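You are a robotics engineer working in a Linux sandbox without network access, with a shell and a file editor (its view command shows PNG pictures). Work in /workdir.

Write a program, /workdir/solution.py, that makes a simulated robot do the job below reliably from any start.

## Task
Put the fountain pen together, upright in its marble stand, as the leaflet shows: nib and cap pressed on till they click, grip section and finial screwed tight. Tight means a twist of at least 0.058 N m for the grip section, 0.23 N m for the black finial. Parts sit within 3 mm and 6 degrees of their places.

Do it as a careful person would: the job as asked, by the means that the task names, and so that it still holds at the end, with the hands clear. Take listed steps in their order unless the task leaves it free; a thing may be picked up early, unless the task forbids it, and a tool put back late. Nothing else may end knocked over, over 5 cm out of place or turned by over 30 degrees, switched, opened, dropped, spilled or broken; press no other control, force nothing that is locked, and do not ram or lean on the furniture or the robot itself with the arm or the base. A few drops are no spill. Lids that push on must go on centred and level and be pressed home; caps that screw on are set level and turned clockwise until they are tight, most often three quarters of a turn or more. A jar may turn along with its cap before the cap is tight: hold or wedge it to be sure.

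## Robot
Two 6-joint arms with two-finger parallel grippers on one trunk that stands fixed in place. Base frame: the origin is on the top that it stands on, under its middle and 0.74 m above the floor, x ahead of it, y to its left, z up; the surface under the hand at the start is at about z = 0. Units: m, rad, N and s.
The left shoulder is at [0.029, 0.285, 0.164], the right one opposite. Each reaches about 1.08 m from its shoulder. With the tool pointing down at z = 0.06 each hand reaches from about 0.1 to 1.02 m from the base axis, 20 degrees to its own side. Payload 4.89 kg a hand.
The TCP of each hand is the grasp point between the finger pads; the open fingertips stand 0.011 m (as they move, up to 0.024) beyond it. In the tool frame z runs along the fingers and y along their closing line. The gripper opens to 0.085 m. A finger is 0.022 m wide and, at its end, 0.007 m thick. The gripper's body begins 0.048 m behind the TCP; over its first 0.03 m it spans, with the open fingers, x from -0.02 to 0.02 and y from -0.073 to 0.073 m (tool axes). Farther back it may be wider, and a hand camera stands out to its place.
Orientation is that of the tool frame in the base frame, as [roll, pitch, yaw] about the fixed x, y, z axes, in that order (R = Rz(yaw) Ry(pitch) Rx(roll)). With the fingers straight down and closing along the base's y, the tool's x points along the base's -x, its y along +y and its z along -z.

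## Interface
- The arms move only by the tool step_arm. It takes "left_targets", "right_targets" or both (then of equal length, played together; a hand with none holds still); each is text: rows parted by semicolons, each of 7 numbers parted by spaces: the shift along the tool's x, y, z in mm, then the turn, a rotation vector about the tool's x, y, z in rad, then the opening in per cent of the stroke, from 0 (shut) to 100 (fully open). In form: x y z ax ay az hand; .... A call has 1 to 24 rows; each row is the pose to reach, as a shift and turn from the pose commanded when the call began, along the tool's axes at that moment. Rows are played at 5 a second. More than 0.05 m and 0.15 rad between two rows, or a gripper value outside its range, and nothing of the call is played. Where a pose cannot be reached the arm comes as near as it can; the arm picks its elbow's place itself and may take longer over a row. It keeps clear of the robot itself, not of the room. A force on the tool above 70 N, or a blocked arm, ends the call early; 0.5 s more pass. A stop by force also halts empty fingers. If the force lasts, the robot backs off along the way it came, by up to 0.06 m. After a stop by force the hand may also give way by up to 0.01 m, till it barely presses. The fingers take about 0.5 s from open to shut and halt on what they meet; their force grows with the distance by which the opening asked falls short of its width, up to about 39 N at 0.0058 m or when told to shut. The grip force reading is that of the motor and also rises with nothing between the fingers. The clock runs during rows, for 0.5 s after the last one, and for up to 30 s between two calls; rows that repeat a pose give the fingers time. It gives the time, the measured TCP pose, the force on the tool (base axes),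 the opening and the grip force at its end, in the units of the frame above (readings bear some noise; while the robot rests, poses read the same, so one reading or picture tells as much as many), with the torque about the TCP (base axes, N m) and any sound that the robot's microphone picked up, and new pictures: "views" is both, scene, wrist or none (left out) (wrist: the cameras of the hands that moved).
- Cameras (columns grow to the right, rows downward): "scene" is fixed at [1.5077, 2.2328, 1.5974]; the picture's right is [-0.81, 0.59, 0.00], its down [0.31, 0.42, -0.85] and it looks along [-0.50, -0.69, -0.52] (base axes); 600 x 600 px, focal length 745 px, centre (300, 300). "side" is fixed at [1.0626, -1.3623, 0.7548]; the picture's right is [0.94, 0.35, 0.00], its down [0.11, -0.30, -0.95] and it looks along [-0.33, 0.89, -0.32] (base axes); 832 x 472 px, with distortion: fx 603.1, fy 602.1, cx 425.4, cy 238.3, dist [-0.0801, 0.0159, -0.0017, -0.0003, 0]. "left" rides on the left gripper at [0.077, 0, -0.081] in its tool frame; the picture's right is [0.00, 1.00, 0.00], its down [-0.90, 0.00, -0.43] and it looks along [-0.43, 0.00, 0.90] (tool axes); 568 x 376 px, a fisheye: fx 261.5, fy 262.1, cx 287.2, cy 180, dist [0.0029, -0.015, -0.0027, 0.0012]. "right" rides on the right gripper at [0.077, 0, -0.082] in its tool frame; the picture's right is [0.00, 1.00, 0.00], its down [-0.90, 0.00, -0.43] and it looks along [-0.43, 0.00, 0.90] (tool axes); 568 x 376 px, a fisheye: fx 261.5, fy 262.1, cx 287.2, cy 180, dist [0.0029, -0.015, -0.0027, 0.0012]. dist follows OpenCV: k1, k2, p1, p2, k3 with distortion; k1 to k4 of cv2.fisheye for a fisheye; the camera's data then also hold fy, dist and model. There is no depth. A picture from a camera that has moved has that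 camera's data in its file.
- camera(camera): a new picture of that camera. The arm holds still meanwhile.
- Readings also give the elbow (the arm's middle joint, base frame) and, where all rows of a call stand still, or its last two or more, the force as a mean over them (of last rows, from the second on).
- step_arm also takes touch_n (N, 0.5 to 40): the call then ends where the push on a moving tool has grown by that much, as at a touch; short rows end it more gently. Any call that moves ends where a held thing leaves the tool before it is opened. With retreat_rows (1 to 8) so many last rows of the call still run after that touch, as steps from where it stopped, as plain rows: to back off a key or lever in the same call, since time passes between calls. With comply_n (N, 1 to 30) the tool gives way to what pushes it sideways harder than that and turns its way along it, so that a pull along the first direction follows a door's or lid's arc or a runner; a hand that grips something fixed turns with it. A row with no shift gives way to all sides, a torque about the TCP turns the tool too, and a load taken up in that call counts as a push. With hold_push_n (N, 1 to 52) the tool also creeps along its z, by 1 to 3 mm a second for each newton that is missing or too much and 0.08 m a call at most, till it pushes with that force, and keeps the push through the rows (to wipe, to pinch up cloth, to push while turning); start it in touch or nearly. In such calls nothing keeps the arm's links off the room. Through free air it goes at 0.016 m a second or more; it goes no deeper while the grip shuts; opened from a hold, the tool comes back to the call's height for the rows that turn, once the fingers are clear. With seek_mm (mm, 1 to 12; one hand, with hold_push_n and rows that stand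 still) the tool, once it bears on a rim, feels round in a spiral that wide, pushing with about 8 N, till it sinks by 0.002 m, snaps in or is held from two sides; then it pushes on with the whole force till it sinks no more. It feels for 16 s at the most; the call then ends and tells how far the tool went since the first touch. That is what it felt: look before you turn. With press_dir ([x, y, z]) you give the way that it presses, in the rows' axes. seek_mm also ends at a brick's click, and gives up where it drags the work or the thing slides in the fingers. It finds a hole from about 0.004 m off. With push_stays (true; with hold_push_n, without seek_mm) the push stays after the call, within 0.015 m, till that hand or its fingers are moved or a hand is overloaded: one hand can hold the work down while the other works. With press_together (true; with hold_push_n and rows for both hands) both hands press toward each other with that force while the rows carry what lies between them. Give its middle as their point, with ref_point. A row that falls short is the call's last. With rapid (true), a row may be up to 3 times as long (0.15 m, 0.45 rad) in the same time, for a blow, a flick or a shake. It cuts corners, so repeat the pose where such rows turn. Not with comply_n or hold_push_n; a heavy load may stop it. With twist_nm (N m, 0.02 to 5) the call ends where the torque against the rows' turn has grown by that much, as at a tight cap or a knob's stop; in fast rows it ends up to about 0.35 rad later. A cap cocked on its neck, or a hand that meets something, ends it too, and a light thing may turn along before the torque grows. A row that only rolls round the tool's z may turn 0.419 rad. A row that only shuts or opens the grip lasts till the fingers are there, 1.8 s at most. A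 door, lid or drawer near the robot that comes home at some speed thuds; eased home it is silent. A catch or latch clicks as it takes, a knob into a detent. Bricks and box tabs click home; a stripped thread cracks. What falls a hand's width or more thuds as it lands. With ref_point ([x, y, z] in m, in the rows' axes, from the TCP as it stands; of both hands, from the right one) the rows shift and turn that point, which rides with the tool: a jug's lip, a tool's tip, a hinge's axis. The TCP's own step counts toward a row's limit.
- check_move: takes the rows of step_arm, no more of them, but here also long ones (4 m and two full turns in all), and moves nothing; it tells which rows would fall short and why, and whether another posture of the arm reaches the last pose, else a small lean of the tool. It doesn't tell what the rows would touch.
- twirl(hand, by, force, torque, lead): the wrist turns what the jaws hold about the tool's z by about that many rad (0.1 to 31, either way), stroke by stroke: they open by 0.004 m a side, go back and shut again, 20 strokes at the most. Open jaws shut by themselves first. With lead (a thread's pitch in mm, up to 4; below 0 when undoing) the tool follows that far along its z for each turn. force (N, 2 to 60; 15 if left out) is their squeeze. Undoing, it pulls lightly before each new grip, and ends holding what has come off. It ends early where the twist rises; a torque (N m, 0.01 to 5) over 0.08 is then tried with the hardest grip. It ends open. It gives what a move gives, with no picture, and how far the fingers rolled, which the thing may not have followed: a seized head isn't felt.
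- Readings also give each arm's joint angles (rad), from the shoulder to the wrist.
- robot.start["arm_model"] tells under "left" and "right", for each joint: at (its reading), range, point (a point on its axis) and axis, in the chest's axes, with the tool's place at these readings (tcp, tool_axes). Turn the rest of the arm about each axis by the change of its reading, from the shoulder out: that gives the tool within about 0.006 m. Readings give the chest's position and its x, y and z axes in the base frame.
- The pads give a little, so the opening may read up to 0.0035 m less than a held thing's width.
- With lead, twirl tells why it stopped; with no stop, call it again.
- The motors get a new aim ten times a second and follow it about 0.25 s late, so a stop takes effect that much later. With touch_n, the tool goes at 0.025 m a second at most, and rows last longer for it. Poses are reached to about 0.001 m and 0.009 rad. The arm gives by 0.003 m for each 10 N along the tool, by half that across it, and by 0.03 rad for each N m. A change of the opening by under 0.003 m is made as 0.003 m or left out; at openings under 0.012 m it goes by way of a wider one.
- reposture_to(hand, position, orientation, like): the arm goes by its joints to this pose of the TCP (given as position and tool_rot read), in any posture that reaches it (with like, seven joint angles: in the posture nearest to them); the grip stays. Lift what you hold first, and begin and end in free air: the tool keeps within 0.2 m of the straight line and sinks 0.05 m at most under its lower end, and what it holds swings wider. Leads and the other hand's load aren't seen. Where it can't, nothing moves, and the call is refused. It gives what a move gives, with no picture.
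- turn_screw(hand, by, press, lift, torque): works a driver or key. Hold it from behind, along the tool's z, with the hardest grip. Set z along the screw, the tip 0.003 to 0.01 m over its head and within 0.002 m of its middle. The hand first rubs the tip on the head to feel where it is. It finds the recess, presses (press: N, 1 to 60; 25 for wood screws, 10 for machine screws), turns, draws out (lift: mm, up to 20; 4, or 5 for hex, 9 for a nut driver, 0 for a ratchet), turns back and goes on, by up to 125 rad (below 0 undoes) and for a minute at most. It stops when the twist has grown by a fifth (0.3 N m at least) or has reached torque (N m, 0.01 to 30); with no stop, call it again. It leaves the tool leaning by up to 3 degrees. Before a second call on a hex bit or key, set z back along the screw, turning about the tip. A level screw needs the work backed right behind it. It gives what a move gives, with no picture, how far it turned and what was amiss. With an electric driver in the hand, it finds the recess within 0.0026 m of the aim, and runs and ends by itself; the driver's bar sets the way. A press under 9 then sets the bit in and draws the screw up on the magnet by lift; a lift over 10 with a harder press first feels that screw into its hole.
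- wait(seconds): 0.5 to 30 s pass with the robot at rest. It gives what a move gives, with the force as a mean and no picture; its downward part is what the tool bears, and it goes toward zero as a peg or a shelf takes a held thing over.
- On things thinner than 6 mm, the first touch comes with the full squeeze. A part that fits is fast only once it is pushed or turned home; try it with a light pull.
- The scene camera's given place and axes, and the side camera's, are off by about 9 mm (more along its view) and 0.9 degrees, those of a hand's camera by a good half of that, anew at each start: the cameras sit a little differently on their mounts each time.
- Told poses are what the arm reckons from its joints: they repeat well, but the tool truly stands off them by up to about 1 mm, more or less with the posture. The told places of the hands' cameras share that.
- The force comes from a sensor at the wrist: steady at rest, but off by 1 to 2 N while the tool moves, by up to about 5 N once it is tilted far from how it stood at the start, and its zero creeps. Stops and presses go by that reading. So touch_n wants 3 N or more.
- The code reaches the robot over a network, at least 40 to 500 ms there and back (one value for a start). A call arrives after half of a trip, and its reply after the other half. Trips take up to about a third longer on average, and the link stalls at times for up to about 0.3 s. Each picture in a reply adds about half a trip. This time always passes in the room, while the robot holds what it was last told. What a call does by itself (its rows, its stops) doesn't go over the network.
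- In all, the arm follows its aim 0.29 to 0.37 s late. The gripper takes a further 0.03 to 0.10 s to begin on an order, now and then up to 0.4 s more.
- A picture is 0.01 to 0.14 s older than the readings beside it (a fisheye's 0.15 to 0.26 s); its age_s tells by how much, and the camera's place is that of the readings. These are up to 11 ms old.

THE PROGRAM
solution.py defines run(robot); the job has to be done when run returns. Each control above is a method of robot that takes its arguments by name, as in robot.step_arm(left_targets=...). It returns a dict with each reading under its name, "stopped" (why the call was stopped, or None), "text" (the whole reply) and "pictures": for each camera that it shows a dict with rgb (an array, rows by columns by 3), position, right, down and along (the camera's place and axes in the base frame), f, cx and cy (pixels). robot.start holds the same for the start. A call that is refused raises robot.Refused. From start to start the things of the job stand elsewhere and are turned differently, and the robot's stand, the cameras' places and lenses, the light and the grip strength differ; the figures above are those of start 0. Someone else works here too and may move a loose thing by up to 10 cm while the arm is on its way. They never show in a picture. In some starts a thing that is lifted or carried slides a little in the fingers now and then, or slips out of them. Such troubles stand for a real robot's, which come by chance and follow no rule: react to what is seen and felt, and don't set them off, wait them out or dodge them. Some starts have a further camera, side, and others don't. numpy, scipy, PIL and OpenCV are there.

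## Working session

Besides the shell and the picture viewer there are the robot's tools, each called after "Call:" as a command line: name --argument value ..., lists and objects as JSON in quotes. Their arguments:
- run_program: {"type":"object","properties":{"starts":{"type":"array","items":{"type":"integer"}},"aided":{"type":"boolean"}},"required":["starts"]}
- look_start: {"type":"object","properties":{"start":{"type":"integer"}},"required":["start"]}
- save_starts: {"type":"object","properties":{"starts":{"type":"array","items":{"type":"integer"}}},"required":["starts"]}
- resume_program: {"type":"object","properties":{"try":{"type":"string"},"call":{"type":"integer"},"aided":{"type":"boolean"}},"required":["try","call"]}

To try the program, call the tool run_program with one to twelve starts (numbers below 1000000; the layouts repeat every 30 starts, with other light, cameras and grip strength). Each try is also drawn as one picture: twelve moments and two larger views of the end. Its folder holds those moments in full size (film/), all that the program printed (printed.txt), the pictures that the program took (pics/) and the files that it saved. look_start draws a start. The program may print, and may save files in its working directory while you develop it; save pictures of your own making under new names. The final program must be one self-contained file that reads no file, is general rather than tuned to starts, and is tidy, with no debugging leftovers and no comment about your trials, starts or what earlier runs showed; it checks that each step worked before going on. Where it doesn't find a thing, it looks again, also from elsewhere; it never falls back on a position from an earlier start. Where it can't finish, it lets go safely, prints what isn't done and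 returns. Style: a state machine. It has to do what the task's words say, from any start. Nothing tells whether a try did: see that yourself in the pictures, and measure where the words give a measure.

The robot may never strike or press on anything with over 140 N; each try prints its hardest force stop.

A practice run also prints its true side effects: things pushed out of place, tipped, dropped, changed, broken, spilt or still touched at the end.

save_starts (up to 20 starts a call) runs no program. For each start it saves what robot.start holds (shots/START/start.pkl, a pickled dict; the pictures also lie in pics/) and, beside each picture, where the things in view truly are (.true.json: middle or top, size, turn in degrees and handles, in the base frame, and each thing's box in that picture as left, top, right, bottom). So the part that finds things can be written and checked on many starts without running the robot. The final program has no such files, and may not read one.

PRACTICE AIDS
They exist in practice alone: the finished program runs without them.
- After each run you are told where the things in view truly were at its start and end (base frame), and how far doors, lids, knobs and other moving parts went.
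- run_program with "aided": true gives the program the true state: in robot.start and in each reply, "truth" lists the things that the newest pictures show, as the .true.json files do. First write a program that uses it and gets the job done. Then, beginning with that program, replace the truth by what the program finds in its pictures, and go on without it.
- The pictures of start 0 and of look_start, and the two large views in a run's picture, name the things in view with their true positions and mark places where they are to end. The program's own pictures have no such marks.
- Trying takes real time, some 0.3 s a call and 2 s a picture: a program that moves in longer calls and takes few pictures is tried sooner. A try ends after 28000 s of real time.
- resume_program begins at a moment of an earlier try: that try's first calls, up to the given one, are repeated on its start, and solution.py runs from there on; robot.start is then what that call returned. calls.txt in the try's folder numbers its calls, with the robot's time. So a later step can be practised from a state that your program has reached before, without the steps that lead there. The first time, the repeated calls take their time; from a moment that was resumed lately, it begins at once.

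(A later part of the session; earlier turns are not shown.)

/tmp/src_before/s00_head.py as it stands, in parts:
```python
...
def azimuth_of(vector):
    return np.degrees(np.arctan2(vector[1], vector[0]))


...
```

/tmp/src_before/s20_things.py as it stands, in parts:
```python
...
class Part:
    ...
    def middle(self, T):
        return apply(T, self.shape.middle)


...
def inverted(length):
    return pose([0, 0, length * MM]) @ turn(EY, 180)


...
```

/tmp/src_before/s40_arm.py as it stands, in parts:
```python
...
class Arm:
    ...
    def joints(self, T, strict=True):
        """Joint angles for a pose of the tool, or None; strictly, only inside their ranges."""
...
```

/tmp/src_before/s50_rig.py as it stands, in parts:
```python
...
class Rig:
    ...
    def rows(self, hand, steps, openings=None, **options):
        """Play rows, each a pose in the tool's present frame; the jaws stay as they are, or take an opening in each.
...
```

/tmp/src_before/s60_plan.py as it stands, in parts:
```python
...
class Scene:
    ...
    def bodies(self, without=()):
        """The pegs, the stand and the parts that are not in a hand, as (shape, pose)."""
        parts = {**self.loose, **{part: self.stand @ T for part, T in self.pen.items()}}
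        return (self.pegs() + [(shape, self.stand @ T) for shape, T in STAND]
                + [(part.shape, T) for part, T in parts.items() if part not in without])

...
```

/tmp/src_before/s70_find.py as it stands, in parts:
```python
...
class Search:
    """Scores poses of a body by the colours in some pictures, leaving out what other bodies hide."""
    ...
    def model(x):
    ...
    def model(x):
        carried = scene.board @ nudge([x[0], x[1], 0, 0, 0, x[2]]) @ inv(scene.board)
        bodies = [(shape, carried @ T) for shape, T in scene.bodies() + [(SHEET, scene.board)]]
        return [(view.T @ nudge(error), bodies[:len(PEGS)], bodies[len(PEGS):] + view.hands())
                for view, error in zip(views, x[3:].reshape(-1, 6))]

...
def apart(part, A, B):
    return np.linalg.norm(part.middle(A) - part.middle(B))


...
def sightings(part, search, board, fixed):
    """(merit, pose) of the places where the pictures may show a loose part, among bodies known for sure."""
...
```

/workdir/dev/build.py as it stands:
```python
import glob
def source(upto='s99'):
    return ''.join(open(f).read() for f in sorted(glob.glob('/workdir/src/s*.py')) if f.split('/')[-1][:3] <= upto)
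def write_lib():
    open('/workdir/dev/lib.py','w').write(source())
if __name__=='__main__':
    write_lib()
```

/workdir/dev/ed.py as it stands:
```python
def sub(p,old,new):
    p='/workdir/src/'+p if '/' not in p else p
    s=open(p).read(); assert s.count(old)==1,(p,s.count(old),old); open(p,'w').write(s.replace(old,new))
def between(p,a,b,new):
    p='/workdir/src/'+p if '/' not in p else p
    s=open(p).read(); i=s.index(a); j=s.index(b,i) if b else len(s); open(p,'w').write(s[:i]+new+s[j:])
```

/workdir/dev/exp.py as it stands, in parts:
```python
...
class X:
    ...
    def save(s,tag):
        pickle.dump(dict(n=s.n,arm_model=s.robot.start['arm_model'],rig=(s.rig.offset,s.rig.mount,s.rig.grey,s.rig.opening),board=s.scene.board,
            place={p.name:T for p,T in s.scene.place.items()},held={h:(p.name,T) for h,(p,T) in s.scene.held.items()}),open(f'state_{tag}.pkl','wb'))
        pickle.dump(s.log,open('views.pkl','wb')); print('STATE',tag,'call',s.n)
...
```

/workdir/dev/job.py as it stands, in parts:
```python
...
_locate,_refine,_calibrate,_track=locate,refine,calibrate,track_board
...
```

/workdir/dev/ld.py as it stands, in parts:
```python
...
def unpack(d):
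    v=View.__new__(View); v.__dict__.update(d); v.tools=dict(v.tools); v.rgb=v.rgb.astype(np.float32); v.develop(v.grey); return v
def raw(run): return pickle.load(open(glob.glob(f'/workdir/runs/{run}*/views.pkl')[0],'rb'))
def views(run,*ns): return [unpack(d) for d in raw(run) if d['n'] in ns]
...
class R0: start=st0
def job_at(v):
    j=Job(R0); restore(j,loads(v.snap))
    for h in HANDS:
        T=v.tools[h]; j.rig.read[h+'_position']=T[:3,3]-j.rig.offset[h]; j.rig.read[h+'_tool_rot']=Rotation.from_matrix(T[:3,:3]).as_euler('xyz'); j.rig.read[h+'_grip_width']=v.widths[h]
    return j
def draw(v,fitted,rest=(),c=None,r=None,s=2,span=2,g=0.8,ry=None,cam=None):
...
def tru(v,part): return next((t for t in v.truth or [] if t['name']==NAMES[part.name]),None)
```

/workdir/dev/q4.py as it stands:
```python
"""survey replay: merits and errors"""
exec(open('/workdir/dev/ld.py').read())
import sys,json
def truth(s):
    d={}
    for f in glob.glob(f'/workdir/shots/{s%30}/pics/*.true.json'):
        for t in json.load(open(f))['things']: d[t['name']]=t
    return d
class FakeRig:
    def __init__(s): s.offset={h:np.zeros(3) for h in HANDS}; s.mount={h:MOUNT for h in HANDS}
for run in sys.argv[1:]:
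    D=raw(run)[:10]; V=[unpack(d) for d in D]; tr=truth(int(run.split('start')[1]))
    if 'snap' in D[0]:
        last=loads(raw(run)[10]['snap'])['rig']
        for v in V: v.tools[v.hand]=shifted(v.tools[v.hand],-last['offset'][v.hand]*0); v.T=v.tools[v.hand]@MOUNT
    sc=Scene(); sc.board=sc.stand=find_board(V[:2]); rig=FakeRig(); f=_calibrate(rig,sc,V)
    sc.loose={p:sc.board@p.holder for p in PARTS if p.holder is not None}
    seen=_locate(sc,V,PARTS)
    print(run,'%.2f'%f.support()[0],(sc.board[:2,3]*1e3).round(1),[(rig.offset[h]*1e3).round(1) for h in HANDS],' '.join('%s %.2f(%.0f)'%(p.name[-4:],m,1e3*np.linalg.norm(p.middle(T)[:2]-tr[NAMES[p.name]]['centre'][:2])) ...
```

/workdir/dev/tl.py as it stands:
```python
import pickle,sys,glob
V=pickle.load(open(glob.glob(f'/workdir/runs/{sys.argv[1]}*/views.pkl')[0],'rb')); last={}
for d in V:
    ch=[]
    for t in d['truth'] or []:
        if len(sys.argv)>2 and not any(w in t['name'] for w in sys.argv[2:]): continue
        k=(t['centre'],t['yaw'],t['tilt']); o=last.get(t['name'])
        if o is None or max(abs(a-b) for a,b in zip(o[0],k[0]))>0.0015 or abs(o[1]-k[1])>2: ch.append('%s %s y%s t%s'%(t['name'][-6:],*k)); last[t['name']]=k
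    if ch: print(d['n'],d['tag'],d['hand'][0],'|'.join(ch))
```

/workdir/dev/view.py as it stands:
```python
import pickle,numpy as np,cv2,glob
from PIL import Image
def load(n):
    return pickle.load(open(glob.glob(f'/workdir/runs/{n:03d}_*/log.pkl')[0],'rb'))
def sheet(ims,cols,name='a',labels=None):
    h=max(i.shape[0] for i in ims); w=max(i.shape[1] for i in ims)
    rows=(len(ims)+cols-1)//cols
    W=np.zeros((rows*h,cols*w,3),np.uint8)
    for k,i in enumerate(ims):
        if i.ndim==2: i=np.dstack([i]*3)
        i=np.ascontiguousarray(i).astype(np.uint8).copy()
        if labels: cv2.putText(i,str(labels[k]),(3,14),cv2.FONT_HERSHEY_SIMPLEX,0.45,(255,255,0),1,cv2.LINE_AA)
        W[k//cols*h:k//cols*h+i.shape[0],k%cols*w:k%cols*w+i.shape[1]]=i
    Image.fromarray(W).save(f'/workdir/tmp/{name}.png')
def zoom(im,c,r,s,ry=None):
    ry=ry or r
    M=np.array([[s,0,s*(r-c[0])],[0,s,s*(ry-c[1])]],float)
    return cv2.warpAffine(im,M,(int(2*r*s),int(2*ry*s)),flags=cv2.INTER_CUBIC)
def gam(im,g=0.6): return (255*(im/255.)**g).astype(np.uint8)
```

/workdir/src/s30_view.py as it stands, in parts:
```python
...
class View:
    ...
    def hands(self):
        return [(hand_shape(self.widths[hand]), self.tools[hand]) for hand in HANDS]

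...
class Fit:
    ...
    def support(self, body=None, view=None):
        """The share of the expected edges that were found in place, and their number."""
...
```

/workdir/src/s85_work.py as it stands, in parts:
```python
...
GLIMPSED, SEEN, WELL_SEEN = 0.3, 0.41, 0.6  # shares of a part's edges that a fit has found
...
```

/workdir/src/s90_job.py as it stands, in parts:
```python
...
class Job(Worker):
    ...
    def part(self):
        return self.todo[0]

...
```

```bash
cd /workdir && sed -n '/^tion INSERT/,$p' runs/031_start22/log.txt | cut -c1-140 | sed 's/ the force on the tool change//; s/  st \[[^]]*\]//' | head -110; cd dev; PYTHONPATH=. python -c "
from ed import *
sub('s90_job.py','- point) < 0.11]','- point) < 0.15]')"
```

```text
tion INSERT #153 t308 r481
tion VERIFY #156 t313 r490
  fit #158 0.74/106 all 0.73 [  0.    0.2 101.7] tilt 0.3 spin 60 TRUE z102 t0 y-229.0
tion HOLD #158 t313 r493
  fit #165 0.91/132 all 0.83 [ -0.1  -0.1 101.4] tilt 0.5 spin 60 TRUE z102 t0 y-229.0
tion SCREW #168 t341 r524
  fit #170 0.82/123 all 0.78 [  0.2  -0.1 102. ] tilt 1.6 spin 60 TRUE z102 t0 y-228.0
tion SCREW #194 t394 r775
  fit #196 0.84/132 all 0.79 [ 0.3  0.2 99.4] tilt 0.8 spin -0 TRUE z100 t0 y46.0
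  #214 stopped in row 4 (right hand): the torque grew by the amount  F[0.5, 0.1, 0.1] T[-0.02, 0.0, -0.11] w15.6
tion TIGHTEN #215 t435 r986
  #216 stopped in row 3 (right hand): the torque grew by the amount  F[0.6, 0.4, -0.2] T[-0.02, 0.07, -0.1] w15.6
tion NEXT #221 t445 r1014
nib FIND #221 t445 r1014
  seen  nib 0.74(0)
nib PICK #226 t458 r1031
  grasp right 2.6 (45.0, 180.0, 0.0095, 0.0032) open 19
  TROUBLE the gold nib is not where it was
nib RECOVER #229 t467 r1043
nib FIND #229 t467 r1043
  seen  nib 0.68(1)
nib PICK #234 t479 r1059
  grasp right 2.6 (55.0, 0.0, 0.0095, 0.0032) open 19
  w10.0
nib CARRY #240 t490 r1074
nib ALIGN #245 t523 r1134
  fit #247 0.65/33 all 0.73 [  0.3  -1.7 142.4] tilt 0.2 spin 10 dhold [-0.  -0.4 -0.4] 1 st [-0.5 -0.5] TRUE z143 t1 y8.0
nib ALIGN #249 t526 r1143
  fit #251 0.71/43 all 0.72 [ -0.2   0.2 130.6] tilt 0.6 spin 10 dhold [-0.  -0.2 -0. ] 1 st [ 0.2 -0.2] TRUE z131 t1 y8.0
nib INSERT #254 t529 r1152
nib VERIFY #257 t534 r1160
  fit #259 0.65/51 all 0.75 [  0.    0.  117.7] tilt 0.7 spin 7 TRUE z118 t0 y9.0
nib PRESS #259 t534 r1164
  fit #263 0.89/58 all 0.82 [  0.1  -0.1 117.7] tilt 0.8 spin 7 TRUE z118 t0 y9.0
  #270  snap F[0.0, 0.1, 13.2] T[-0.06, 0.1, 0.0] w10.3
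nib FACE #273 t557 r1201
  fit #278 0.71/65 all 0.79 [ -0.1   0.  116.8] tilt 0.4 spin 11 TRUE z117 t0 y10.0
nib FACE #288 t588 r1247
  fit #291 0.67/60 all 0.78 [  0.1   0.2 116.7] tilt 0.4 spin -1 TRUE z117 t0 y-1.0
nib NEXT #291 t590 r1252
cap FIND #291 t590 r1252
  seen nial 0.84(0), cap 0.78(0)
cap PICK #298 t614 r1282
  grasp left 2.9 (75.0, 0.0, 0.04, 0.008) open 28
  w19.2
cap CARRY #304 t628 r1299
cap ALIGN #307 t641 r1324
  fit #309 0.78/132 all 0.78 [ -0.3   1.4 171.9] tilt 0.5 spin -120 dhold [-1.   0.1  0. ] 0 st [-0.3  0.7] TRUE z172 t0 y-44.0
cap ALIGN #311 t646 r1335
  fit #313 0.74/144 all 0.77 [ -0.1  -0.6 132.4] tilt 0.2 spin -120 dhold [ 0.1 -0.  -0.1] 0 st [ 0.6 -0.2] TRUE z132 t1 y-44.0
cap INSERT #320 t653 r1352
cap VERIFY #323 t660 r1369
  fit #325 0.80/175 all 0.77 [ 0.3  0.1 98.6] tilt 0.7 spin -120 TRUE z99 t0 y-43.0
cap PRESS #325 t660 r1371
  fit #329 0.85/191 all 0.82 [ 0.2  0.2 98.4] tilt 0.4 spin -120 TRUE z99 t0 y-43.0
  #334  snap F[-2.2, 1.5, 21.9] T[0.18, 0.0, 0.01] w18.7
cap NEXT #337 t683 r1414
clip FIND #337 t683 r1414
  seen clip 0.83(0)
clip PICK #342 t696 r1430
  grasp left 3.2 (70.0, 0.0, -0.0015, 0.008) open 28
  w19.2
clip CARRY #350 t716 r1453
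clip ALIGN #353 t729 r1475
  fit #355 0.64/101 all 0.78 [ -0.9   1.8 229.5] tilt 0.7 spin -120 dhold [-0.5 -0.5  0.2] 0 st [-0.2 -0.3] TRUE z190 t1 y-117.0
clip ALIGN #357 t734 r1487
  fit #359 0.80/106 all 0.84 [ -0.2  -1.4 179. ] tilt 1.1 spin -120 dhold [ 0.3  0.4 -0.3] 1 st [ 0.3 -0.2] TRUE z139 t2 y-117.0
clip INSERT #362 t738 r1495
clip VERIFY #365 t743 r1501
  fit #367 0.84/131 all 0.84 [ -0.    0.2 161.8] tilt 0.7 spin -120 TRUE z122 t0 y-116.0
clip FACE #367 t743 r1504
  fit #372 0.91/155 all 0.85 [ -0.1   0.3 161.8] tilt 0.3 spin -117 TRUE z122 t0 y-116.0
clip FACE #386 t781 r1566
  fit #389 0.87/130 all 0.84 [ -0.5   0.7 161.4] tilt 0.6 spin 2 TRUE z122 t0 y1.0
clip NEXT #389 t785 r1576
nial FIND #389 t785 r1576
  seen nial 0.82(0)
nial PICK #395 t802 r1597
  grasp left 3.0 (0.0, 0.0, 0.003, 0.011) open 27
  w18.4
nial CARRY #401 t815 r1614
nial ALIGN #403 t823 r1628
  fit #405 0.80/56 all 0.81 [ -0.5   0.4 191.2] tilt 0.2 spin -0 dhold [-0.3 -0.4  1.2] 0 st [ 0.3 -0.4] TRUE z191 t1 y27.0
nial ALIGN #407 t827 r1637
  fit #409 0.78/47 all 0.83 [  0.3  -0.2 178.8] tilt 0.3 spin -0 dhold [ 0.   0.1 -0.2] 0 st [-0.1 -0.1] TRUE z179 t0 y27.0
nial INSERT #413 t832 r1647
nial VERIFY #416 t836 r1654
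  fit #418 0.72/92 all 0.82 [ -0.1   0.  172.9] tilt 0.4 spin -0 TRUE z173 t0 y27.0
nial HOLD #418 t836 r1657
  fit #424 0.77/85 all 0.83 [  0.1  -0.1 172.9] tilt 0.3 spin -0 TRUE z173 t0 y27.0
nial SCREW #427 t862 r1691
  fit #429 0.68/81 all 0.74 [  0.2  -0.2 173.1] tilt 0.6 spin -0 TRUE z173 t0 y26.0
nial SCREW #451 t907 r1926
  fit #453 0.60/71 all 0.69 [  0.4  -0.3 170.9] tilt 0.3 spin -0 TRUE z171 t0 y-54.0
nial SCREW #469 t947 r2126
  fit #471 0.51/59 all 0.68 [ -0.2   0.  166.9] tilt 0.7 spin 0 TRUE z169 t0 y-135.0
  #482 stopped in row 5 (left hand): the torque grew by the amount   F[0.6, -0.2, -0.4] T[0.07, 0.11, 0.12] w18.0
nial TIGHTEN #483 t976 r2283
  #484 stopped in row 19 (left hand): the torque grew by the amount  F[-0.6, 0.8, 0.3] T[-0.12, 0.01, -0.25] w18.4
nial FACE #489 t992 r2377
  fit #494 0.88/64 all 0.81 [ -0.5  -0.2 161.5] tilt 0.4 spin -3 TRUE z122 t0 y-4.0
nial FACE #505 t1024 r2419
  fit #508 0.90/65 all 0.82 [ -0.5  -0.3 161.4] tilt 0.3 spin -1 TRUE z122 t0 y-1.0
nial NEXT #508 t1026 r2424
 FINISH #508 t1026 r2424
```

```bash
cd /workdir/dev && python tl.py 031_start22 nib section | head -8 | cut -c1-170; cat > q5.py <<'EOF'
"""replay take's last look"""
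exec(open('/workdir/dev/ld.py').read())
import sys
ims=[]
for run in sys.argv[1:]:
  out=[]
  for d in raw(run):
    if d['tag'].endswith('PICK'):
        v=unpack(d); j=job_at(v); sc=j.scene; part=j.part; others=sc.bodies([part])+[(SHEET,sc.board)]
        P,f=_refine(part,sc.loose[part],[v],others,level=True); out.append('%s %.2f/%d %.1f'%(d['tag'][:4],*f.support(),apart(part,P,sc.loose[part])*1e3))
        if f.support()[0]<0.5 or apart(part,P,sc.loose[part])>0.002: ims.append(draw(v,[(part.shape,P)],others+v.hands(),c=part.middle(P),r=45,s=4))
  print(run[-7:],' | '.join(out))
if ims: Image.fromarray(np.hstack(ims[:4])).save('../tmp/a.png')
EOF
python q5.py 026_start0 031_start22 031_start1 031_start13 027_start21 027_start25 027_start4
```

```text
2  SURVEY l ection [0.506, -0.118, 0.016] y70.0 t91|ld nib [0.544, -0.162, 0.014] y2.0 t90
118 tion FIND r ection [0.476, -0.089, 0.017] y56.0 t91
121 tion FIND r ection [0.468, -0.08, 0.017] y62.0 t91
141 tion ALIGN l ection [0.455, 0.0, 0.151] y-139.0 t1
145 tion ALIGN l ection [0.455, 0.0, 0.139] y-139.0 t1
157 tion VERIFY l ection [0.455, 0.0, 0.125] y-139.0 t0
195 tion SCREW l ection [0.456, -0.001, 0.123] y136.0 t0
224 nib FIND r ection [0.455, 0.0, 0.121] y-135.0 t0
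_start0 rrel 0.79/55 0.7 | idge 0.76/42 0.7 | band 0.84/36 0.2 | tion 0.94/66 0.5 | nib  0.83/65 0.1 | nib  0.84/65 0.5 | cap  0.86/101 0.5 | clip 0.84/77 0.4 | nial 0.89/49 1.3
start22 rrel 0.88/71 0.4 | idge 0.74/41 0.3 | band 0.78/33 2.0 | tion 0.91/63 0.5 | nib  0.00/0 0.0 | nib  0.74/60 0.9 | cap  0.86/99 0.8 | clip 0.88/81 1.0 | nial 0.91/48 0.4
_start1 rrel 0.85/54 0.7 | idge 0.74/40 0.7
start13 rrel 0.89/70 0.8 | idge 0.73/39 0.4 | band 0.80/29 1.3
start21 clip 0.94/55 1.8 | clip 0.74/83 1.1 | clip 0.62/39 0.7
start25 clip 0.83/73 0.1 | clip 0.90/65 0.5
_start4 clip 0.63/59 0.4
```

View /workdir/tmp/a.png

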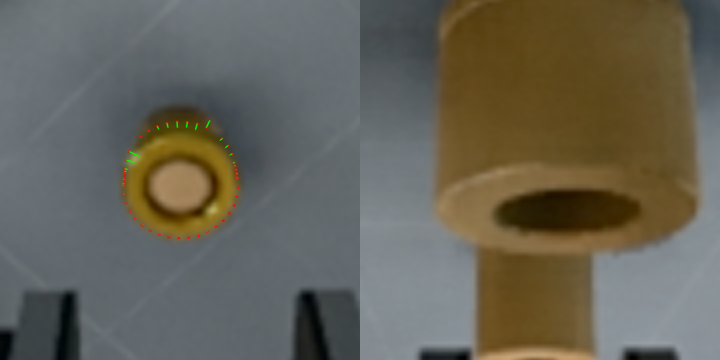

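```bash
cd /workdir/dev && PYTHONPATH=. python -c "
from ed import *
sub('s85_work.py','''        share, count = fit.support()
        if share < GLIMPSED or count < 8:
''','''        if fit.support()[0] < GLIMPSED and len(fit.owner) > 20:
''')" && python build.py && python -c "import lib"
tail -3 /workdir/tmp/mon.txt
```

```text
20:44:15
Mem:            3984        1007        2660          13         539        2977
99.1 394348 python3.13;99.2 376200 python3.13; 0.5 21448 python3.13; 0.2 13884 process_api; 0.0  5024 bash; 0.0  4232 bash; 0.0  3968 ps;
```

Call:
run_program --starts '[1,7,13,6,11,29,16,19]' --aided true

```text
start 1: the program ran to its end; ended at 1038 s after 479 calls; force stops 0; side effects: none; picture: runs/032_start1/film.png
truly, at the start (base frame, m): pen barrel middle [0.595, -0.17, 0.053], turned 90.0 degrees; ink cartridge middle [0.595, -0.25, 0.05], turned 90.0 degrees; gold band middle [0.495, -0.17, 0.024], turned 90.0 degrees; pocket clip middle [0.424, -0.186, 0.018], turned 99.0 degrees; grip section middle [0.635, -0.06, 0.016], turned 74.0 degrees; gold nib middle [0.578, -0.104, 0.014], turned -60.0 degrees; teal pen cap middle [0.428, -0.007, 0.019], turned 127.0 degrees; black finial middle [0.604, 0.177, 0.018], turned 54.0 degrees; marble pen stand middle [0.505, -0.05, 0.035], turned 90.0 degrees; fountain pen board middle [0.515, -0.05, 0.03], turned 90.0 degrees; fountain pen leaflet middle [0.239, -0.05, 0.133], turned 90.0 degrees
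truly, at the end (base frame, m): pen barrel middle [0.506, -0.05, 0.075], turned 130.0 degrees; ink cartridge middle [0.506, -0.05, 0.084], turned 144.0 degrees; gold band middle [0.506, -0.051, 0.104], turned 129.0 degrees; pocket clip middle [0.508, -0.051, 0.154], turned 90.0 degrees; grip section middle [0.506, -0.05, 0.121], turned 93.0 degrees; teal pen cap middle [0.506, -0.05, 0.145], turned 164.0 degrees; black finial middle [0.506, -0.05, 0.185], turned 50.0 degrees
The pen is put together.
calls 479 clock 1038 real 2294 {}

start 7: the program ran to its end; ended at 1242 s after 534 calls; force stops 0; side effects: none; picture: runs/032_start7/film.png
truly, at the start (base frame, m): pen barrel middle [0.545, -0.02, 0.053], turned 90.0 degrees; ink cartridge middle [0.545, -0.1, 0.05], turned 90.0 degrees; gold band middle [0.445, -0.02, 0.024], turned 90.0 degrees; pocket clip middle [0.421, 0.276, 0.018], turned -53.0 degrees; grip section middle [0.484, -0.142, 0.016], turned 35.0 degrees; gold nib middle [0.594, 0.282, 0.014], turned 21.0 degrees; teal pen cap middle [0.571, 0.013, 0.019], turned -80.0 degrees; black finial middle [0.393, 0.019, 0.018], turned -178.0 degrees; marble pen stand middle [0.455, 0.1, 0.035], turned 90.0 degrees; fountain pen board middle [0.465, 0.1, 0.03], turned 90.0 degrees; fountain pen leaflet middle [0.189, 0.1, 0.133], turned 90.0 degrees
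truly, at the end (base frame, m): pen barrel middle [0.455, 0.1, 0.075], turned 12.0 degrees; ink cartridge middle [0.455, 0.099, 0.084], turned 23.0 degrees; gold band middle [0.455, 0.099, 0.104], turned 13.0 degrees; pocket clip middle [0.457, 0.1, 0.154], turned 89.0 degrees; grip section middle [0.455, 0.1, 0.121], turned -85.0 degrees; gold nib middle [0.455, 0.1, 0.146], turned 88.0 degrees; teal pen cap middle [0.455, 0.1, 0.145], turned -53.0 degrees; black finial middle [0.455, 0.1, 0.185], turned -157.0 degrees
The pen is put together.
calls 534 clock 1242 real 2751 {'nib LAY_DOWN': 1, 'nib RECOVER': 1}

start 13: the program ran to its end; ended at 574 s after 271 calls; force stops 0; side effects: none; picture: runs/032_start13/film.png
truly, at the start (base frame, m): pen barrel middle [0.595, -0.02, 0.053], turned 90.0 degrees; ink cartridge middle [0.595, -0.1, 0.05], turned 90.0 degrees; gold band middle [0.495, -0.02, 0.024], turned 90.0 degrees; pocket clip middle [0.469, 0.304, 0.018], turned 21.0 degrees; grip section middle [0.604, 0.051, 0.016], turned 53.0 degrees; gold nib middle [0.685, 0.331, 0.014], turned -36.0 degrees; teal pen cap middle [0.454, 0.175, 0.019], turned 6.0 degrees; black finial middle [0.613, 0.214, 0.02], turned -78.0 degrees; marble pen stand middle [0.505, 0.1, 0.035], turned 90.0 degrees; fountain pen board middle [0.515, 0.1, 0.03], turned 90.0 degrees
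truly, at the end (base frame, m): pen barrel middle [0.505, 0.1, 0.075], turned 90.0 degrees; ink cartridge middle [0.506, 0.1, 0.084], turned 81.0 degrees; gold band middle [0.506, 0.1, 0.104], turned 72.0 degrees; pocket clip middle [0.469, 0.304, 0.018], turned 21.0 degrees; grip section middle [0.505, 0.1, 0.121], turned -60.0 degrees; gold nib middle [0.685, 0.331, 0.014], turned -36.0 degrees; teal pen cap middle [0.454, 0.175, 0.019], turned 6.0 degrees; black finial middle [0.613, 0.214, 0.02], turned -78.0 degrees; marble pen stand middle [0.505, 0.1, 0.035], turned 90.0 degrees; fountain pen board middle [0.515, 0.1, 0.03], turned 90.0 degrees; fountain pen leaflet middle [0.239, 0.1, 0.133], turned 90.0 degrees
DEV STOP nib SEARCH
calls 271 clock 573 real 1158 {'nib SEARCH': 10}

start 6: the program ran to its end; ended at 1173 s after 558 calls; force stops 0; side effects: none; picture: runs/032_start6/film.png
truly, at the start (base frame, m): pen barrel middle [0.595, -0.07, 0.053], turned 90.0 degrees; ink cartridge middle [0.595, -0.15, 0.05], turned 90.0 degrees; gold band middle [0.495, -0.07, 0.024], turned 90.0 degrees; pocket clip middle [0.448, 0.184, 0.018], turned -130.0 degrees; grip section middle [0.592, 0.107, 0.016], turned 58.0 degrees; gold nib middle [0.538, 0.339, 0.014], turned -41.0 degrees; teal pen cap middle [0.61, 0.221, 0.019], turned 76.0 degrees; black finial middle [0.636, 0.048, 0.018], turned 139.0 degrees; marble pen stand middle [0.505, 0.05, 0.035], turned 90.0 degrees; fountain pen board middle [0.515, 0.05, 0.03], turned 90.0 degrees; fountain pen leaflet middle [0.239, 0.05, 0.133], turned 90.0 degrees
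truly, at the end (base frame, m): pen barrel middle [0.506, 0.05, 0.075], turned -158.0 degrees; ink cartridge middle [0.506, 0.05, 0.084], turned -152.0 degrees; gold band middle [0.506, 0.05, 0.104], turned -156.0 degrees; pocket clip middle [0.508, 0.05, 0.154], turned 90.0 degrees; grip section middle [0.506, 0.05, 0.121], turned 59.0 degrees; gold nib middle [0.506, 0.05, 0.146], turned 78.0 degrees; teal pen cap middle [0.506, 0.05, 0.145], turned -32.0 degrees; black finial middle [0.506, 0.05, 0.185], turned 131.0 degrees
The pen is put together.
calls 558 clock 1173 real 2421 {'nib LAY_DOWN': 1, 'clip RECOVER': 1, 'clip SEARCH': 1}

start 11: the program ran to its end; ended at 1222 s after 567 calls; force stops 0; side effects: none; picture: runs/032_start11/film.png
truly, at the start (base frame, m): pen barrel middle [0.545, -0.22, 0.053], turned 90.0 degrees; ink cartridge middle [0.545, -0.3, 0.05], turned 90.0 degrees; gold band middle [0.445, -0.22, 0.024], turned 90.0 degrees; pocket clip middle [0.537, -0.118, 0.018], turned -72.0 degrees; grip section middle [0.611, -0.074, 0.016], turned 42.0 degrees; gold nib middle [0.362, -0.244, 0.014], turned 42.0 degrees; teal pen cap middle [0.531, 0.204, 0.019], turned 57.0 degrees; black finial middle [0.48, 0.191, 0.018], turned -113.0 degrees; marble pen stand middle [0.455, -0.1, 0.035], turned 90.0 degrees; fountain pen leaflet middle [0.189, -0.1, 0.133], turned 90.0 degrees; fountain pen board middle [0.465, -0.1, 0.03], turned 90.0 degrees
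truly, at the end (base frame, m): pen barrel middle [0.455, -0.1, 0.075], turned 106.0 degrees; ink cartridge middle [0.455, -0.1, 0.084], turned 110.0 degrees; gold band middle [0.455, -0.1, 0.104], turned 110.0 degrees; pocket clip middle [0.457, -0.099, 0.154], turned 90.0 degrees; grip section middle [0.455, -0.1, 0.121], turned -50.0 degrees; gold nib middle [0.455, -0.1, 0.146], turned 69.0 degrees; teal pen cap middle [0.455, -0.1, 0.145], turned -166.0 degrees; black finial middle [0.455, -0.1, 0.185], turned -113.0 degrees
The pen is put together.
calls 567 clock 1222 real 2597 {'tion SEARCH': 1, 'clip LAY_DOWN': 1}

start 29: the program ran to its end; ended at 1137 s after 533 calls; force stops 0; side effects: none; picture: runs/032_start29/film.png
truly, at the start (base frame, m): pen barrel middle [0.595, -0.02, 0.053], turned 90.0 degrees; ink cartridge middle [0.595, -0.1, 0.05], turned 90.0 degrees; gold band middle [0.495, -0.02, 0.024], turned 90.0 degrees; pocket clip middle [0.451, 0.381, 0.018], turned 2.0 degrees; grip section middle [0.477, -0.141, 0.016], turned 5.0 degrees; gold nib middle [0.498, 0.232, 0.014], turned 63.0 degrees; teal pen cap middle [0.514, 0.31, 0.019], turned -159.0 degrees; black finial middle [0.588, 0.37, 0.018], turned -135.0 degrees; marble pen stand middle [0.505, 0.1, 0.035], turned 90.0 degrees; fountain pen board middle [0.515, 0.1, 0.03], turned 90.0 degrees
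truly, at the end (base frame, m): pen barrel middle [0.506, 0.1, 0.075], turned -131.0 degrees; ink cartridge middle [0.506, 0.1, 0.084], turned -128.0 degrees; gold band middle [0.505, 0.1, 0.104], turned -131.0 degrees; pocket clip middle [0.508, 0.1, 0.154], turned 90.0 degrees; grip section middle [0.506, 0.1, 0.121], turned 33.0 degrees; gold nib middle [0.506, 0.1, 0.146], turned 97.0 degrees; teal pen cap middle [0.506, 0.1, 0.145], turned 84.0 degrees; black finial middle [0.506, 0.1, 0.185], turned -131.0 degrees
The pen is put together.
calls 533 clock 1137 real 2565 {'tion RECOVER': 1, 'nib LAY_DOWN': 1}

start 16: the program ran to its end; ended at 1135 s after 524 calls; force stops 0; side effects: none; picture: runs/032_start16/film.png
truly, at the start (base frame, m): pen barrel middle [0.545, -0.02, 0.053], turned 90.0 degrees; ink cartridge middle [0.545, -0.1, 0.05], turned 90.0 degrees; gold band middle [0.445, -0.02, 0.024], turned 90.0 degrees; pocket clip middle [0.566, 0.153, 0.018], turned -165.0 degrees; grip section middle [0.455, -0.194, 0.016], turned -32.0 degrees; gold nib middle [0.593, 0.339, 0.014], turned -9.0 degrees; teal pen cap middle [0.571, 0.099, 0.019], turned -56.0 degrees; black finial middle [0.457, 0.33, 0.018], turned -54.0 degrees; marble pen stand middle [0.455, 0.1, 0.035], turned 90.0 degrees; fountain pen board middle [0.465, 0.1, 0.03], turned 90.0 degrees
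truly, at the end (base frame, m): pen barrel middle [0.456, 0.101, 0.075], turned -166.0 degrees; ink cartridge middle [0.455, 0.1, 0.084], turned -169.0 degrees; gold band middle [0.456, 0.1, 0.104], turned -170.0 degrees; pocket clip middle [0.457, 0.101, 0.154], turned 91.0 degrees; grip section middle [0.456, 0.101, 0.121], turned 86.0 degrees; teal pen cap middle [0.456, 0.101, 0.145], turned -95.0 degrees; black finial middle [0.456, 0.101, 0.185], turned -52.0 degrees
The pen is put together.
calls 524 clock 1135 real 2369 {}

start 19: the program ran to its end; ended at 467 s after 204 calls; force stops 0; side effects: none; picture: runs/032_start19/film.png
truly, at the start (base frame, m): pen barrel middle [0.545, -0.22, 0.053], turned 90.0 degrees; ink cartridge middle [0.545, -0.3, 0.05], turned 90.0 degrees; gold band middle [0.445, -0.22, 0.024], turned 90.0 degrees; pocket clip middle [0.383, -0.217, 0.018], turned -3.0 degrees; grip section middle [0.638, -0.281, 0.016], turned 86.0 degrees; gold nib middle [0.48, 0.193, 0.014], turned 82.0 degrees; teal pen cap middle [0.539, -0.091, 0.019], turned -68.0 degrees; black finial middle [0.373, 0.122, 0.018], turned 140.0 degrees; marble pen stand middle [0.455, -0.1, 0.035], turned 90.0 degrees; fountain pen board middle [0.465, -0.1, 0.03], turned 90.0 degrees; fountain pen leaflet middle [0.189, -0.1, 0.133], turned 90.0 degrees
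truly, at the end (base frame, m): pen barrel middle [0.455, -0.1, 0.075], turned 90.0 degrees; ink cartridge middle [0.455, -0.1, 0.084], turned 89.0 degrees; gold band middle [0.455, -0.1, 0.104], turned 90.0 degrees; pocket clip middle [0.383, -0.217, 0.018], turned -3.0 degrees; grip section middle [0.455, -0.1, 0.129], turned 162.0 degrees; gold nib middle [0.48, 0.193, 0.014], turned 82.0 degrees; teal pen cap middle [0.539, -0.091, 0.019], turned -68.0 degrees; black finial middle [0.373, 0.122, 0.018], turned 140.0 degrees; marble pen stand middle [0.455, -0.1, 0.035], turned 90.0 degrees; fountain pen board middle [0.465, -0.1, 0.03], turned 90.0 degrees; fountain pen leaflet middle [0.189, -0.1, 0.133], turned 90.0 degrees; stamp carousel board middle [0.45, -0.1, -0.239], turned 90.0 degrees
DEV STOP tion FIND
calls 204 clock 465 real 774 {'tion RECOVER': 5}
```

```bash
cd /workdir; sed -n '4,200p' tmp/mon.txt | grep -A2 "2[12]:[01]" | head -12 | cut -c1-200; cat > dev/lg.sh <<'EOF'
# lg.sh run from-pattern lines
sed -n "/$2/,\$p" /workdir/runs/$1/log.txt | sed 's/ the force on the tool change//; s/  st \[[^]]*\]//; s/stopped in //; s/ r[0-9]*$//' | cut -c1-150 | head -${3:-40}
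EOF
bash dev/lg.sh 032_start19 "^tion FIND" 70; bash dev/lg.sh 032_start13 "^nib FIND" 24
```

```text
21:00:15
Mem:            3984        2308        1644          13         258        1676
 9.8 343232 python3.13; 7.6 332000 python3.13; 9.0 330844 python3.13; 7.3 285480 python3.13;10.3 285388 python3.13; 8.5 261324 python3.13;14.6 260836 python3.13;
21:04:15
Mem:            3984        2040        1951          13         220        1944
 6.9 338548 python3.13; 5.6 287544 python3.13; 7.8 285388 python3.13; 6.5 283820 python3.13; 5.9 273764 python3.13;11.4 272556 python3.13; 7.1 265512 python3.13;
21:08:15
Mem:            3984        1900        2036          13         275        2084
 7.0 352052 python3.13; 7.5 342680 python3.13; 7.0 297924 python3.13; 6.9 286196 python3.13; 6.4 280088 python3.13; 9.3 272556 python3.13; 0.5 21472 python3.13;
21:12:15
Mem:            3984        2125        1802          13         284        1858
 8.1 445016 python3.13; 7.3 348812 python3.13; 8.0 333312 python3.13; 7.7 331448 python3.13; 6.6 304432 python3.13;10.4 279240 python3.13; 0.5 21472 python3.13;
tion FIND #114 t246
  seen tion 0.55(1)
tion PICK #121 t267
  grasp left 2.3 (90.0, 180.0, 0.001, 0.0026) open 24
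  w15.6
tion CARRY #130 t290
tion ALIGN #133 t306
  fit #135 0.71/57 all 0.73 [  0.1  -0.6 124.9] tilt 0.3 spin -140 dhold [ 1.1 -0.2 -1. ] 0 st [0.2 0.3] TRUE z125 t179 y-65.0
tion ALIGN #137 t310
  fit #139 0.65/51 all 0.74 [  0.1  -0.4 115.8] tilt 0.8 spin -140 dhold [0.  0.  0.1] 1 st [-0.1  0.1] TRUE z116 t179 y-66.0
tion INSERT #144 t316
  #145 row 7 (left hand):d   F[-1.1, 1.1, 0.8] T[-0.32, 0.19, 0.16] w15.1
tion ALIGN #146 t320
  fit #148 0.67/53 all 0.74 [ -0.5  -0.1 115.7] tilt 1.0 spin -140 dhold [ 0.5 -0.1 -0.1] 1 st [-0.1 -0.1] TRUE z116 t180 y-67.0
tion INSERT #153 t326
  #154 row 7 (left hand):d   F[-1.4, 1.0, 0.6] T[-0.32, 0.19, 0.16] w15.1
tion VERIFY #156 t332
  fit #158 0.61/111 all 0.75 [  0.2  -0.1 105.9] tilt 1.5 spin -140 TRUE z106 t179 y-67.0
tion VERIFY #161 t354
  fit #163 0.63/81 all 0.71 [ -0.2  -0.2 105.2] tilt 0.2 spin -140 TRUE z106 t179 y-67.0
tion VERIFY #168 t380
  fit #170 0.63/103 all 0.73 [  0.2  -0.5 105.9] tilt 0.4 spin -140 TRUE z106 t179 y-67.0
tion PICK #170 t380
  grasp right 3.2 (0.0, 0.0, 0.001, 0.011) open 24
  w14.8
tion CARRY #179 t408
tion ALIGN #182 t422
  fit #184 0.78/48 all 0.79 [ -1.4  -1.3 127. ] tilt 0.3 spin 0 dhold [-0.1 -0.6 -0.2] 0 st [0.3 0.2] TRUE z127 t180 y73.0
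tion ALIGN #186 t426
  fit #188 0.83/47 all 0.77 [  0.6  -0.2 116.5] tilt 0.2 spin -0 dhold [-0.1 -0.1 -0.2] 0 st [ 0.3 -0.1] TRUE z117 t180 y72.0
tion INSERT #191 t430
  #192 row 7 (right hand):d  F[0.1, -0.1, 1.9] T[0.01, 0.04, 0.01] w14.8
tion VERIFY #194 t436
  fit #196 0.62/112 all 0.77 [  0.2  -0.6 105.8] tilt 1.0 spin 0 TRUE z106 t179 y72.0
  #200 SHORT left
tion VERIFY #200 t465
  fit #202 0.59/66 all 0.72 [ -0.2  -0.2 105.1] tilt 0.2 spin 0 TRUE z106 t179 y72.0
  TROUBLE Traceback (most recent call last):
  File "<string>", line 1875, in step
  File "<string>", line 2080, in verify
  File "<string>", line 1697, in surround
  File "<string>", line 1687, in post
  File "<string>", line 994, in swept
  File "<string>", line 923, in balls
  File "<string>", line 907, in arm_balls
  File "<string>", line 639, in forward
TypeError: 'NoneType' object is not subscriptable

tion RECOVER #202 t465
tion VERIFY #202 t465
  fit #204 0.59/65 all 0.72 [ -0.2  -0.2 105.1] tilt 0.2 spin 0 TRUE z106 t179 y72.0
tion PICK #204 t465
  TROUBLE Traceback (most recent call last):
  File "<string>", line 1875, in step
  File "<string>", line 1982, in pick
  File "<string>", line 1964, in approach
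  File "<string>", line 1020, in go
  File "<string>", line 1006, in try_go
  File "<string>", line 994, in swept
  File "<string>", line 923, in balls
  File "<string>", line 907, in arm_balls
  File "<string>", line 639, in forward
TypeError: 'NoneType' object is not subscriptable

tion RECOVER #204 t465
tion FIND #204 t465
  TROUBLE Traceback (most recent call last):
  File "<string>", line 1875, in step
  File "<string>", line 1951, in find
  File "<string>", line 1681, in view_of
nib FIND #241 t483
nib SEARCH #241 t483
  seen  nib 0.06(656)
nib SEARCH #244 t491
  seen  nib 0.05(561)
nib SEARCH #247 t500
  seen  nib 0.01(315)
nib SEARCH #250 t507
  seen cap 0.82(1), clip 0.79(1),  nib 0.28(488)
nib SEARCH #253 t516
  seen clip 0.55(4),  nib 0.32(399)
nib FIND #255 t524
  seen cap 0.70(1),  nib 0.28(464)
nib SEARCH #260 t538
  seen  nib 0.06(374)
nib SEARCH #263 t548
  seen 
nib SEARCH #265 t553
  seen  nib 0.11(289)
nib SEARCH #267 t558
  seen  nib 0.08(259)
STOP
```

```bash
cd /workdir/dev && cat > yaws.py <<'EOF'
import pickle,sys,glob
for run in sys.argv[1:]:
    V=pickle.load(open(glob.glob(f'/workdir/runs/{run}/views.pkl')[0],'rb')); last=None; out=[]; cur={}; on=False
    for d in V:
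        on=on or d['tag']=='nib FACE'
        for t in d['truth'] or []: cur[t['name']]=t['yaw']
        k=tuple(cur.get(n) for n in('pen barrel','gold nib','teal pen cap','pocket clip'))
        if on and d['hand']=='right' and (last is None or max(abs(a-b) for a,b in zip(k,last))>1.5) and d['tag'].split()[-1] not in('FIND','PICK','SEARCH'): out.append('%s#%d %s'%(d['tag'],d['n'],' '.join('%.0f'%x for x in k))); last=k
    print(run,' | '.join(out))
EOF
python yaws.py 032_start6 032_start11 032_start29 032_start1 032_start16; grep -h "SHORT\|TROUBLE" ../runs/032*/log.txt | cut -c1-100 | sort | uniq -c
```

```text
032_start6 nib FACE#285 91 -33 76 -130 | nib FACE#297 -135 101 76 -130 | nib FACE#309 -145 91 76 -130 | cap ALIGN#326 -145 91 -22 -130 | cap VERIFY#339 -145 91 -19 -130 | clip ALIGN#394 -145 91 -18 -175 | clip FACE#431 -150 87 -23 90 | nial VERIFY#459 -150 87 -23 102 | nial SCREW#471 -150 87 -23 99 | nial FACE#541 -161 75 -34 88 | nial FACE#556 -158 78 -32 90
032_start11 nib FACE#282 86 38 57 -72 | nib FACE#299 159 111 57 -72 | nib FACE#313 138 90 57 -72 | cap ALIGN#331 138 90 -144 -72 | clip ALIGN#398 138 90 -144 -118 | clip FACE#439 136 88 -147 91 | nial VERIFY#471 132 94 -140 117 | nial FACE#554 120 83 -152 104 | nial FACE#565 106 69 -166 90
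032_start29 nib FACE#285 91 -41 -159 2 | nib FACE#302 -135 93 -159 2 | cap ALIGN#319 -135 93 80 2 | clip ALIGN#369 -135 93 81 89 | clip VERIFY#379 -135 93 81 92 | clip FACE#400 -135 93 81 88 | nial FACE#514 -153 75 62 69 | nial FACE#531 -131 97 84 90
032_start1 nib FACE#267 88 47 127 99 | nib FACE#282 132 90 127 99 | cap ALIGN#305 132 90 165 99 | clip ALIGN#346 132 90 165 89 | clip VERIFY#357 132 90 165 91 | nial FACE#477 130 89 164 90
032_start16 nib FACE#269 92 -16 -56 -165 | nib FACE#280 169 61 -56 -165 | nib FACE#297 -166 86 -56 -165 | cap ALIGN#315 -166 86 -95 -165 | clip ALIGN#359 -166 85 -95 98 | clip VERIFY#370 -166 85 -95 100 | clip FACE#387 -166 85 -95 88 | clip FACE#402 -166 85 -95 91
      1   #200 SHORT left
      5   TROUBLE Traceback (most recent call last):
      1   TROUBLE the right arm was stopped on its way: stopped in row 12 (right hand): the held thing left 
      1   TROUBLE the right jaws shut to 0.0 mm, not 14.8
      1   TROUBLE the right jaws shut to 0.0 mm, not 9.8
```

```bash
cd /workdir/dev && cat > /tmp/q.py <<'EOF'
exec(open('/workdir/dev/ld.py').read())
D=raw('032_start19'); rig=Rig(R0)
for d in D:
    if 195<=d['n']<=202:
        for h in HANDS:
            T=d['tools'][h]; q=rig.arms[h].joints(T,strict=False); print(d['n'],h,T[:3,3].round(3),T[:3,2].round(2),T[:3,0].round(2),None if q is None else q.round(2))
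print(open('/workdir/runs/032_start19/calls.txt').read().split('\n')[195:202])
ns=[d['n'] for d in D if d['tag']=='tion FIND'][:2]; V=views('032_start19',*ns); j=job_at(V[-1]); sc=j.scene; part=GRIP
fixed=sc.bodies(without=j.todo); S=Search(V,[b for b in fixed if b[0] is not MARBLE])
found=sightings(part,S,sc.board,fixed); print([(round(float(m),2),round(azimuth_of(T[:3,2])),round(T[2,2],2),(part.middle(T)*1e3).round()) for m,T in found[:6]],tru(V[-1],part))
T0=found[0][1]; rows=[]
for T in (T0,T0@inverted(28)):
    T,f=_refine(part,T,V,fixed+[(SHEET,sc.board)]); print(['%.2f/%d'%f.support(view=i) for i in range(2)])
    out=[]
    for v,(cam,fitted,rest) in zip(V,f.model(f.x)):
        c=part.middle(T); out+=[draw(v,[],c=c,r=36,s=5,cam=cam),draw(v,fitted,rest,c=c,r=36,s=5,cam=cam)]
    rows.append(np.hstack(out))
Image.fromarray(np.vstack(rows)).save('../tmp/a.png')
EOF
python /tmp/q.py
```

```text
195 left [ 0.52  -0.083  0.097] [-0.32 -0.89 -0.33] [-0.86  0.13  0.5 ] [0.27 0.64 1.83 2.24 0.34 0.32]
195 right [ 0.455 -0.099  0.19 ] [-0.  0. -1.] [0.18 0.98 0.  ] [0.42 0.08 1.9  1.98 1.57 2.16]
196 left [ 0.52  -0.083  0.097] [-0.32 -0.89 -0.33] [-0.86  0.13  0.5 ] [0.27 0.64 1.83 2.24 0.34 0.32]
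196 right [ 0.455 -0.099  0.19 ] [-0.  0. -1.] [0.18 0.98 0.  ] [0.42 0.08 1.9  1.98 1.57 2.16]
201 left [0.185 0.274 0.817] [ 0.94 -0.15 -0.31] [-0.34 -0.3  -0.89] None
201 right [ 0.448 -0.098  0.158] [-0.55  0.14 -0.82] [ 0.8  -0.21 -0.57] [ 0.28  0.32  1.66  1.45  1.28 -2.69]
202 left [0.185 0.274 0.817] [ 0.94 -0.15 -0.31] [-0.34 -0.3  -0.89] None
202 right [ 0.448 -0.098  0.158] [-0.55  0.14 -0.82] [ 0.8  -0.21 -0.57] [ 0.28  0.32  1.66  1.45  1.28 -2.69]
['196 436.1 s camera', '197 443.4 s step_arm', '198 448.2 s step_arm', '199 461.8 s step_arm', '200 465.1 s step_arm', '201 465.5 s camera', '202 465.7 s camera']
[(0.55, -8, np.float64(0.02), array([ 638., -281.,   16.])), (0.28, -8, np.float64(0.01), array([ 632., -280.,   16.])), (0.0, 7, np.float64(-1.0), array([ 570., -220.,   23.])), (0.0, -178, np.float64(1.0), array([ 569., -220.,   23.])), (0.0, -15, np.float64(-1.0), array([ 569., -227.,   23.])), (0.0, 165, np.float64(1.0), array([ 569., -227.,   23.]))] {'name': 'grip section', 'centre': [0.638, -0.281, 0.016], 'size': [0.016, 0.016, 0.028], 'yaw': 86.0, 'tilt': 91, 'foot_top_z': [0.007, 0.026]}
['0.74/49', '0.66/50']
['0.93/60', '0.93/71']
```

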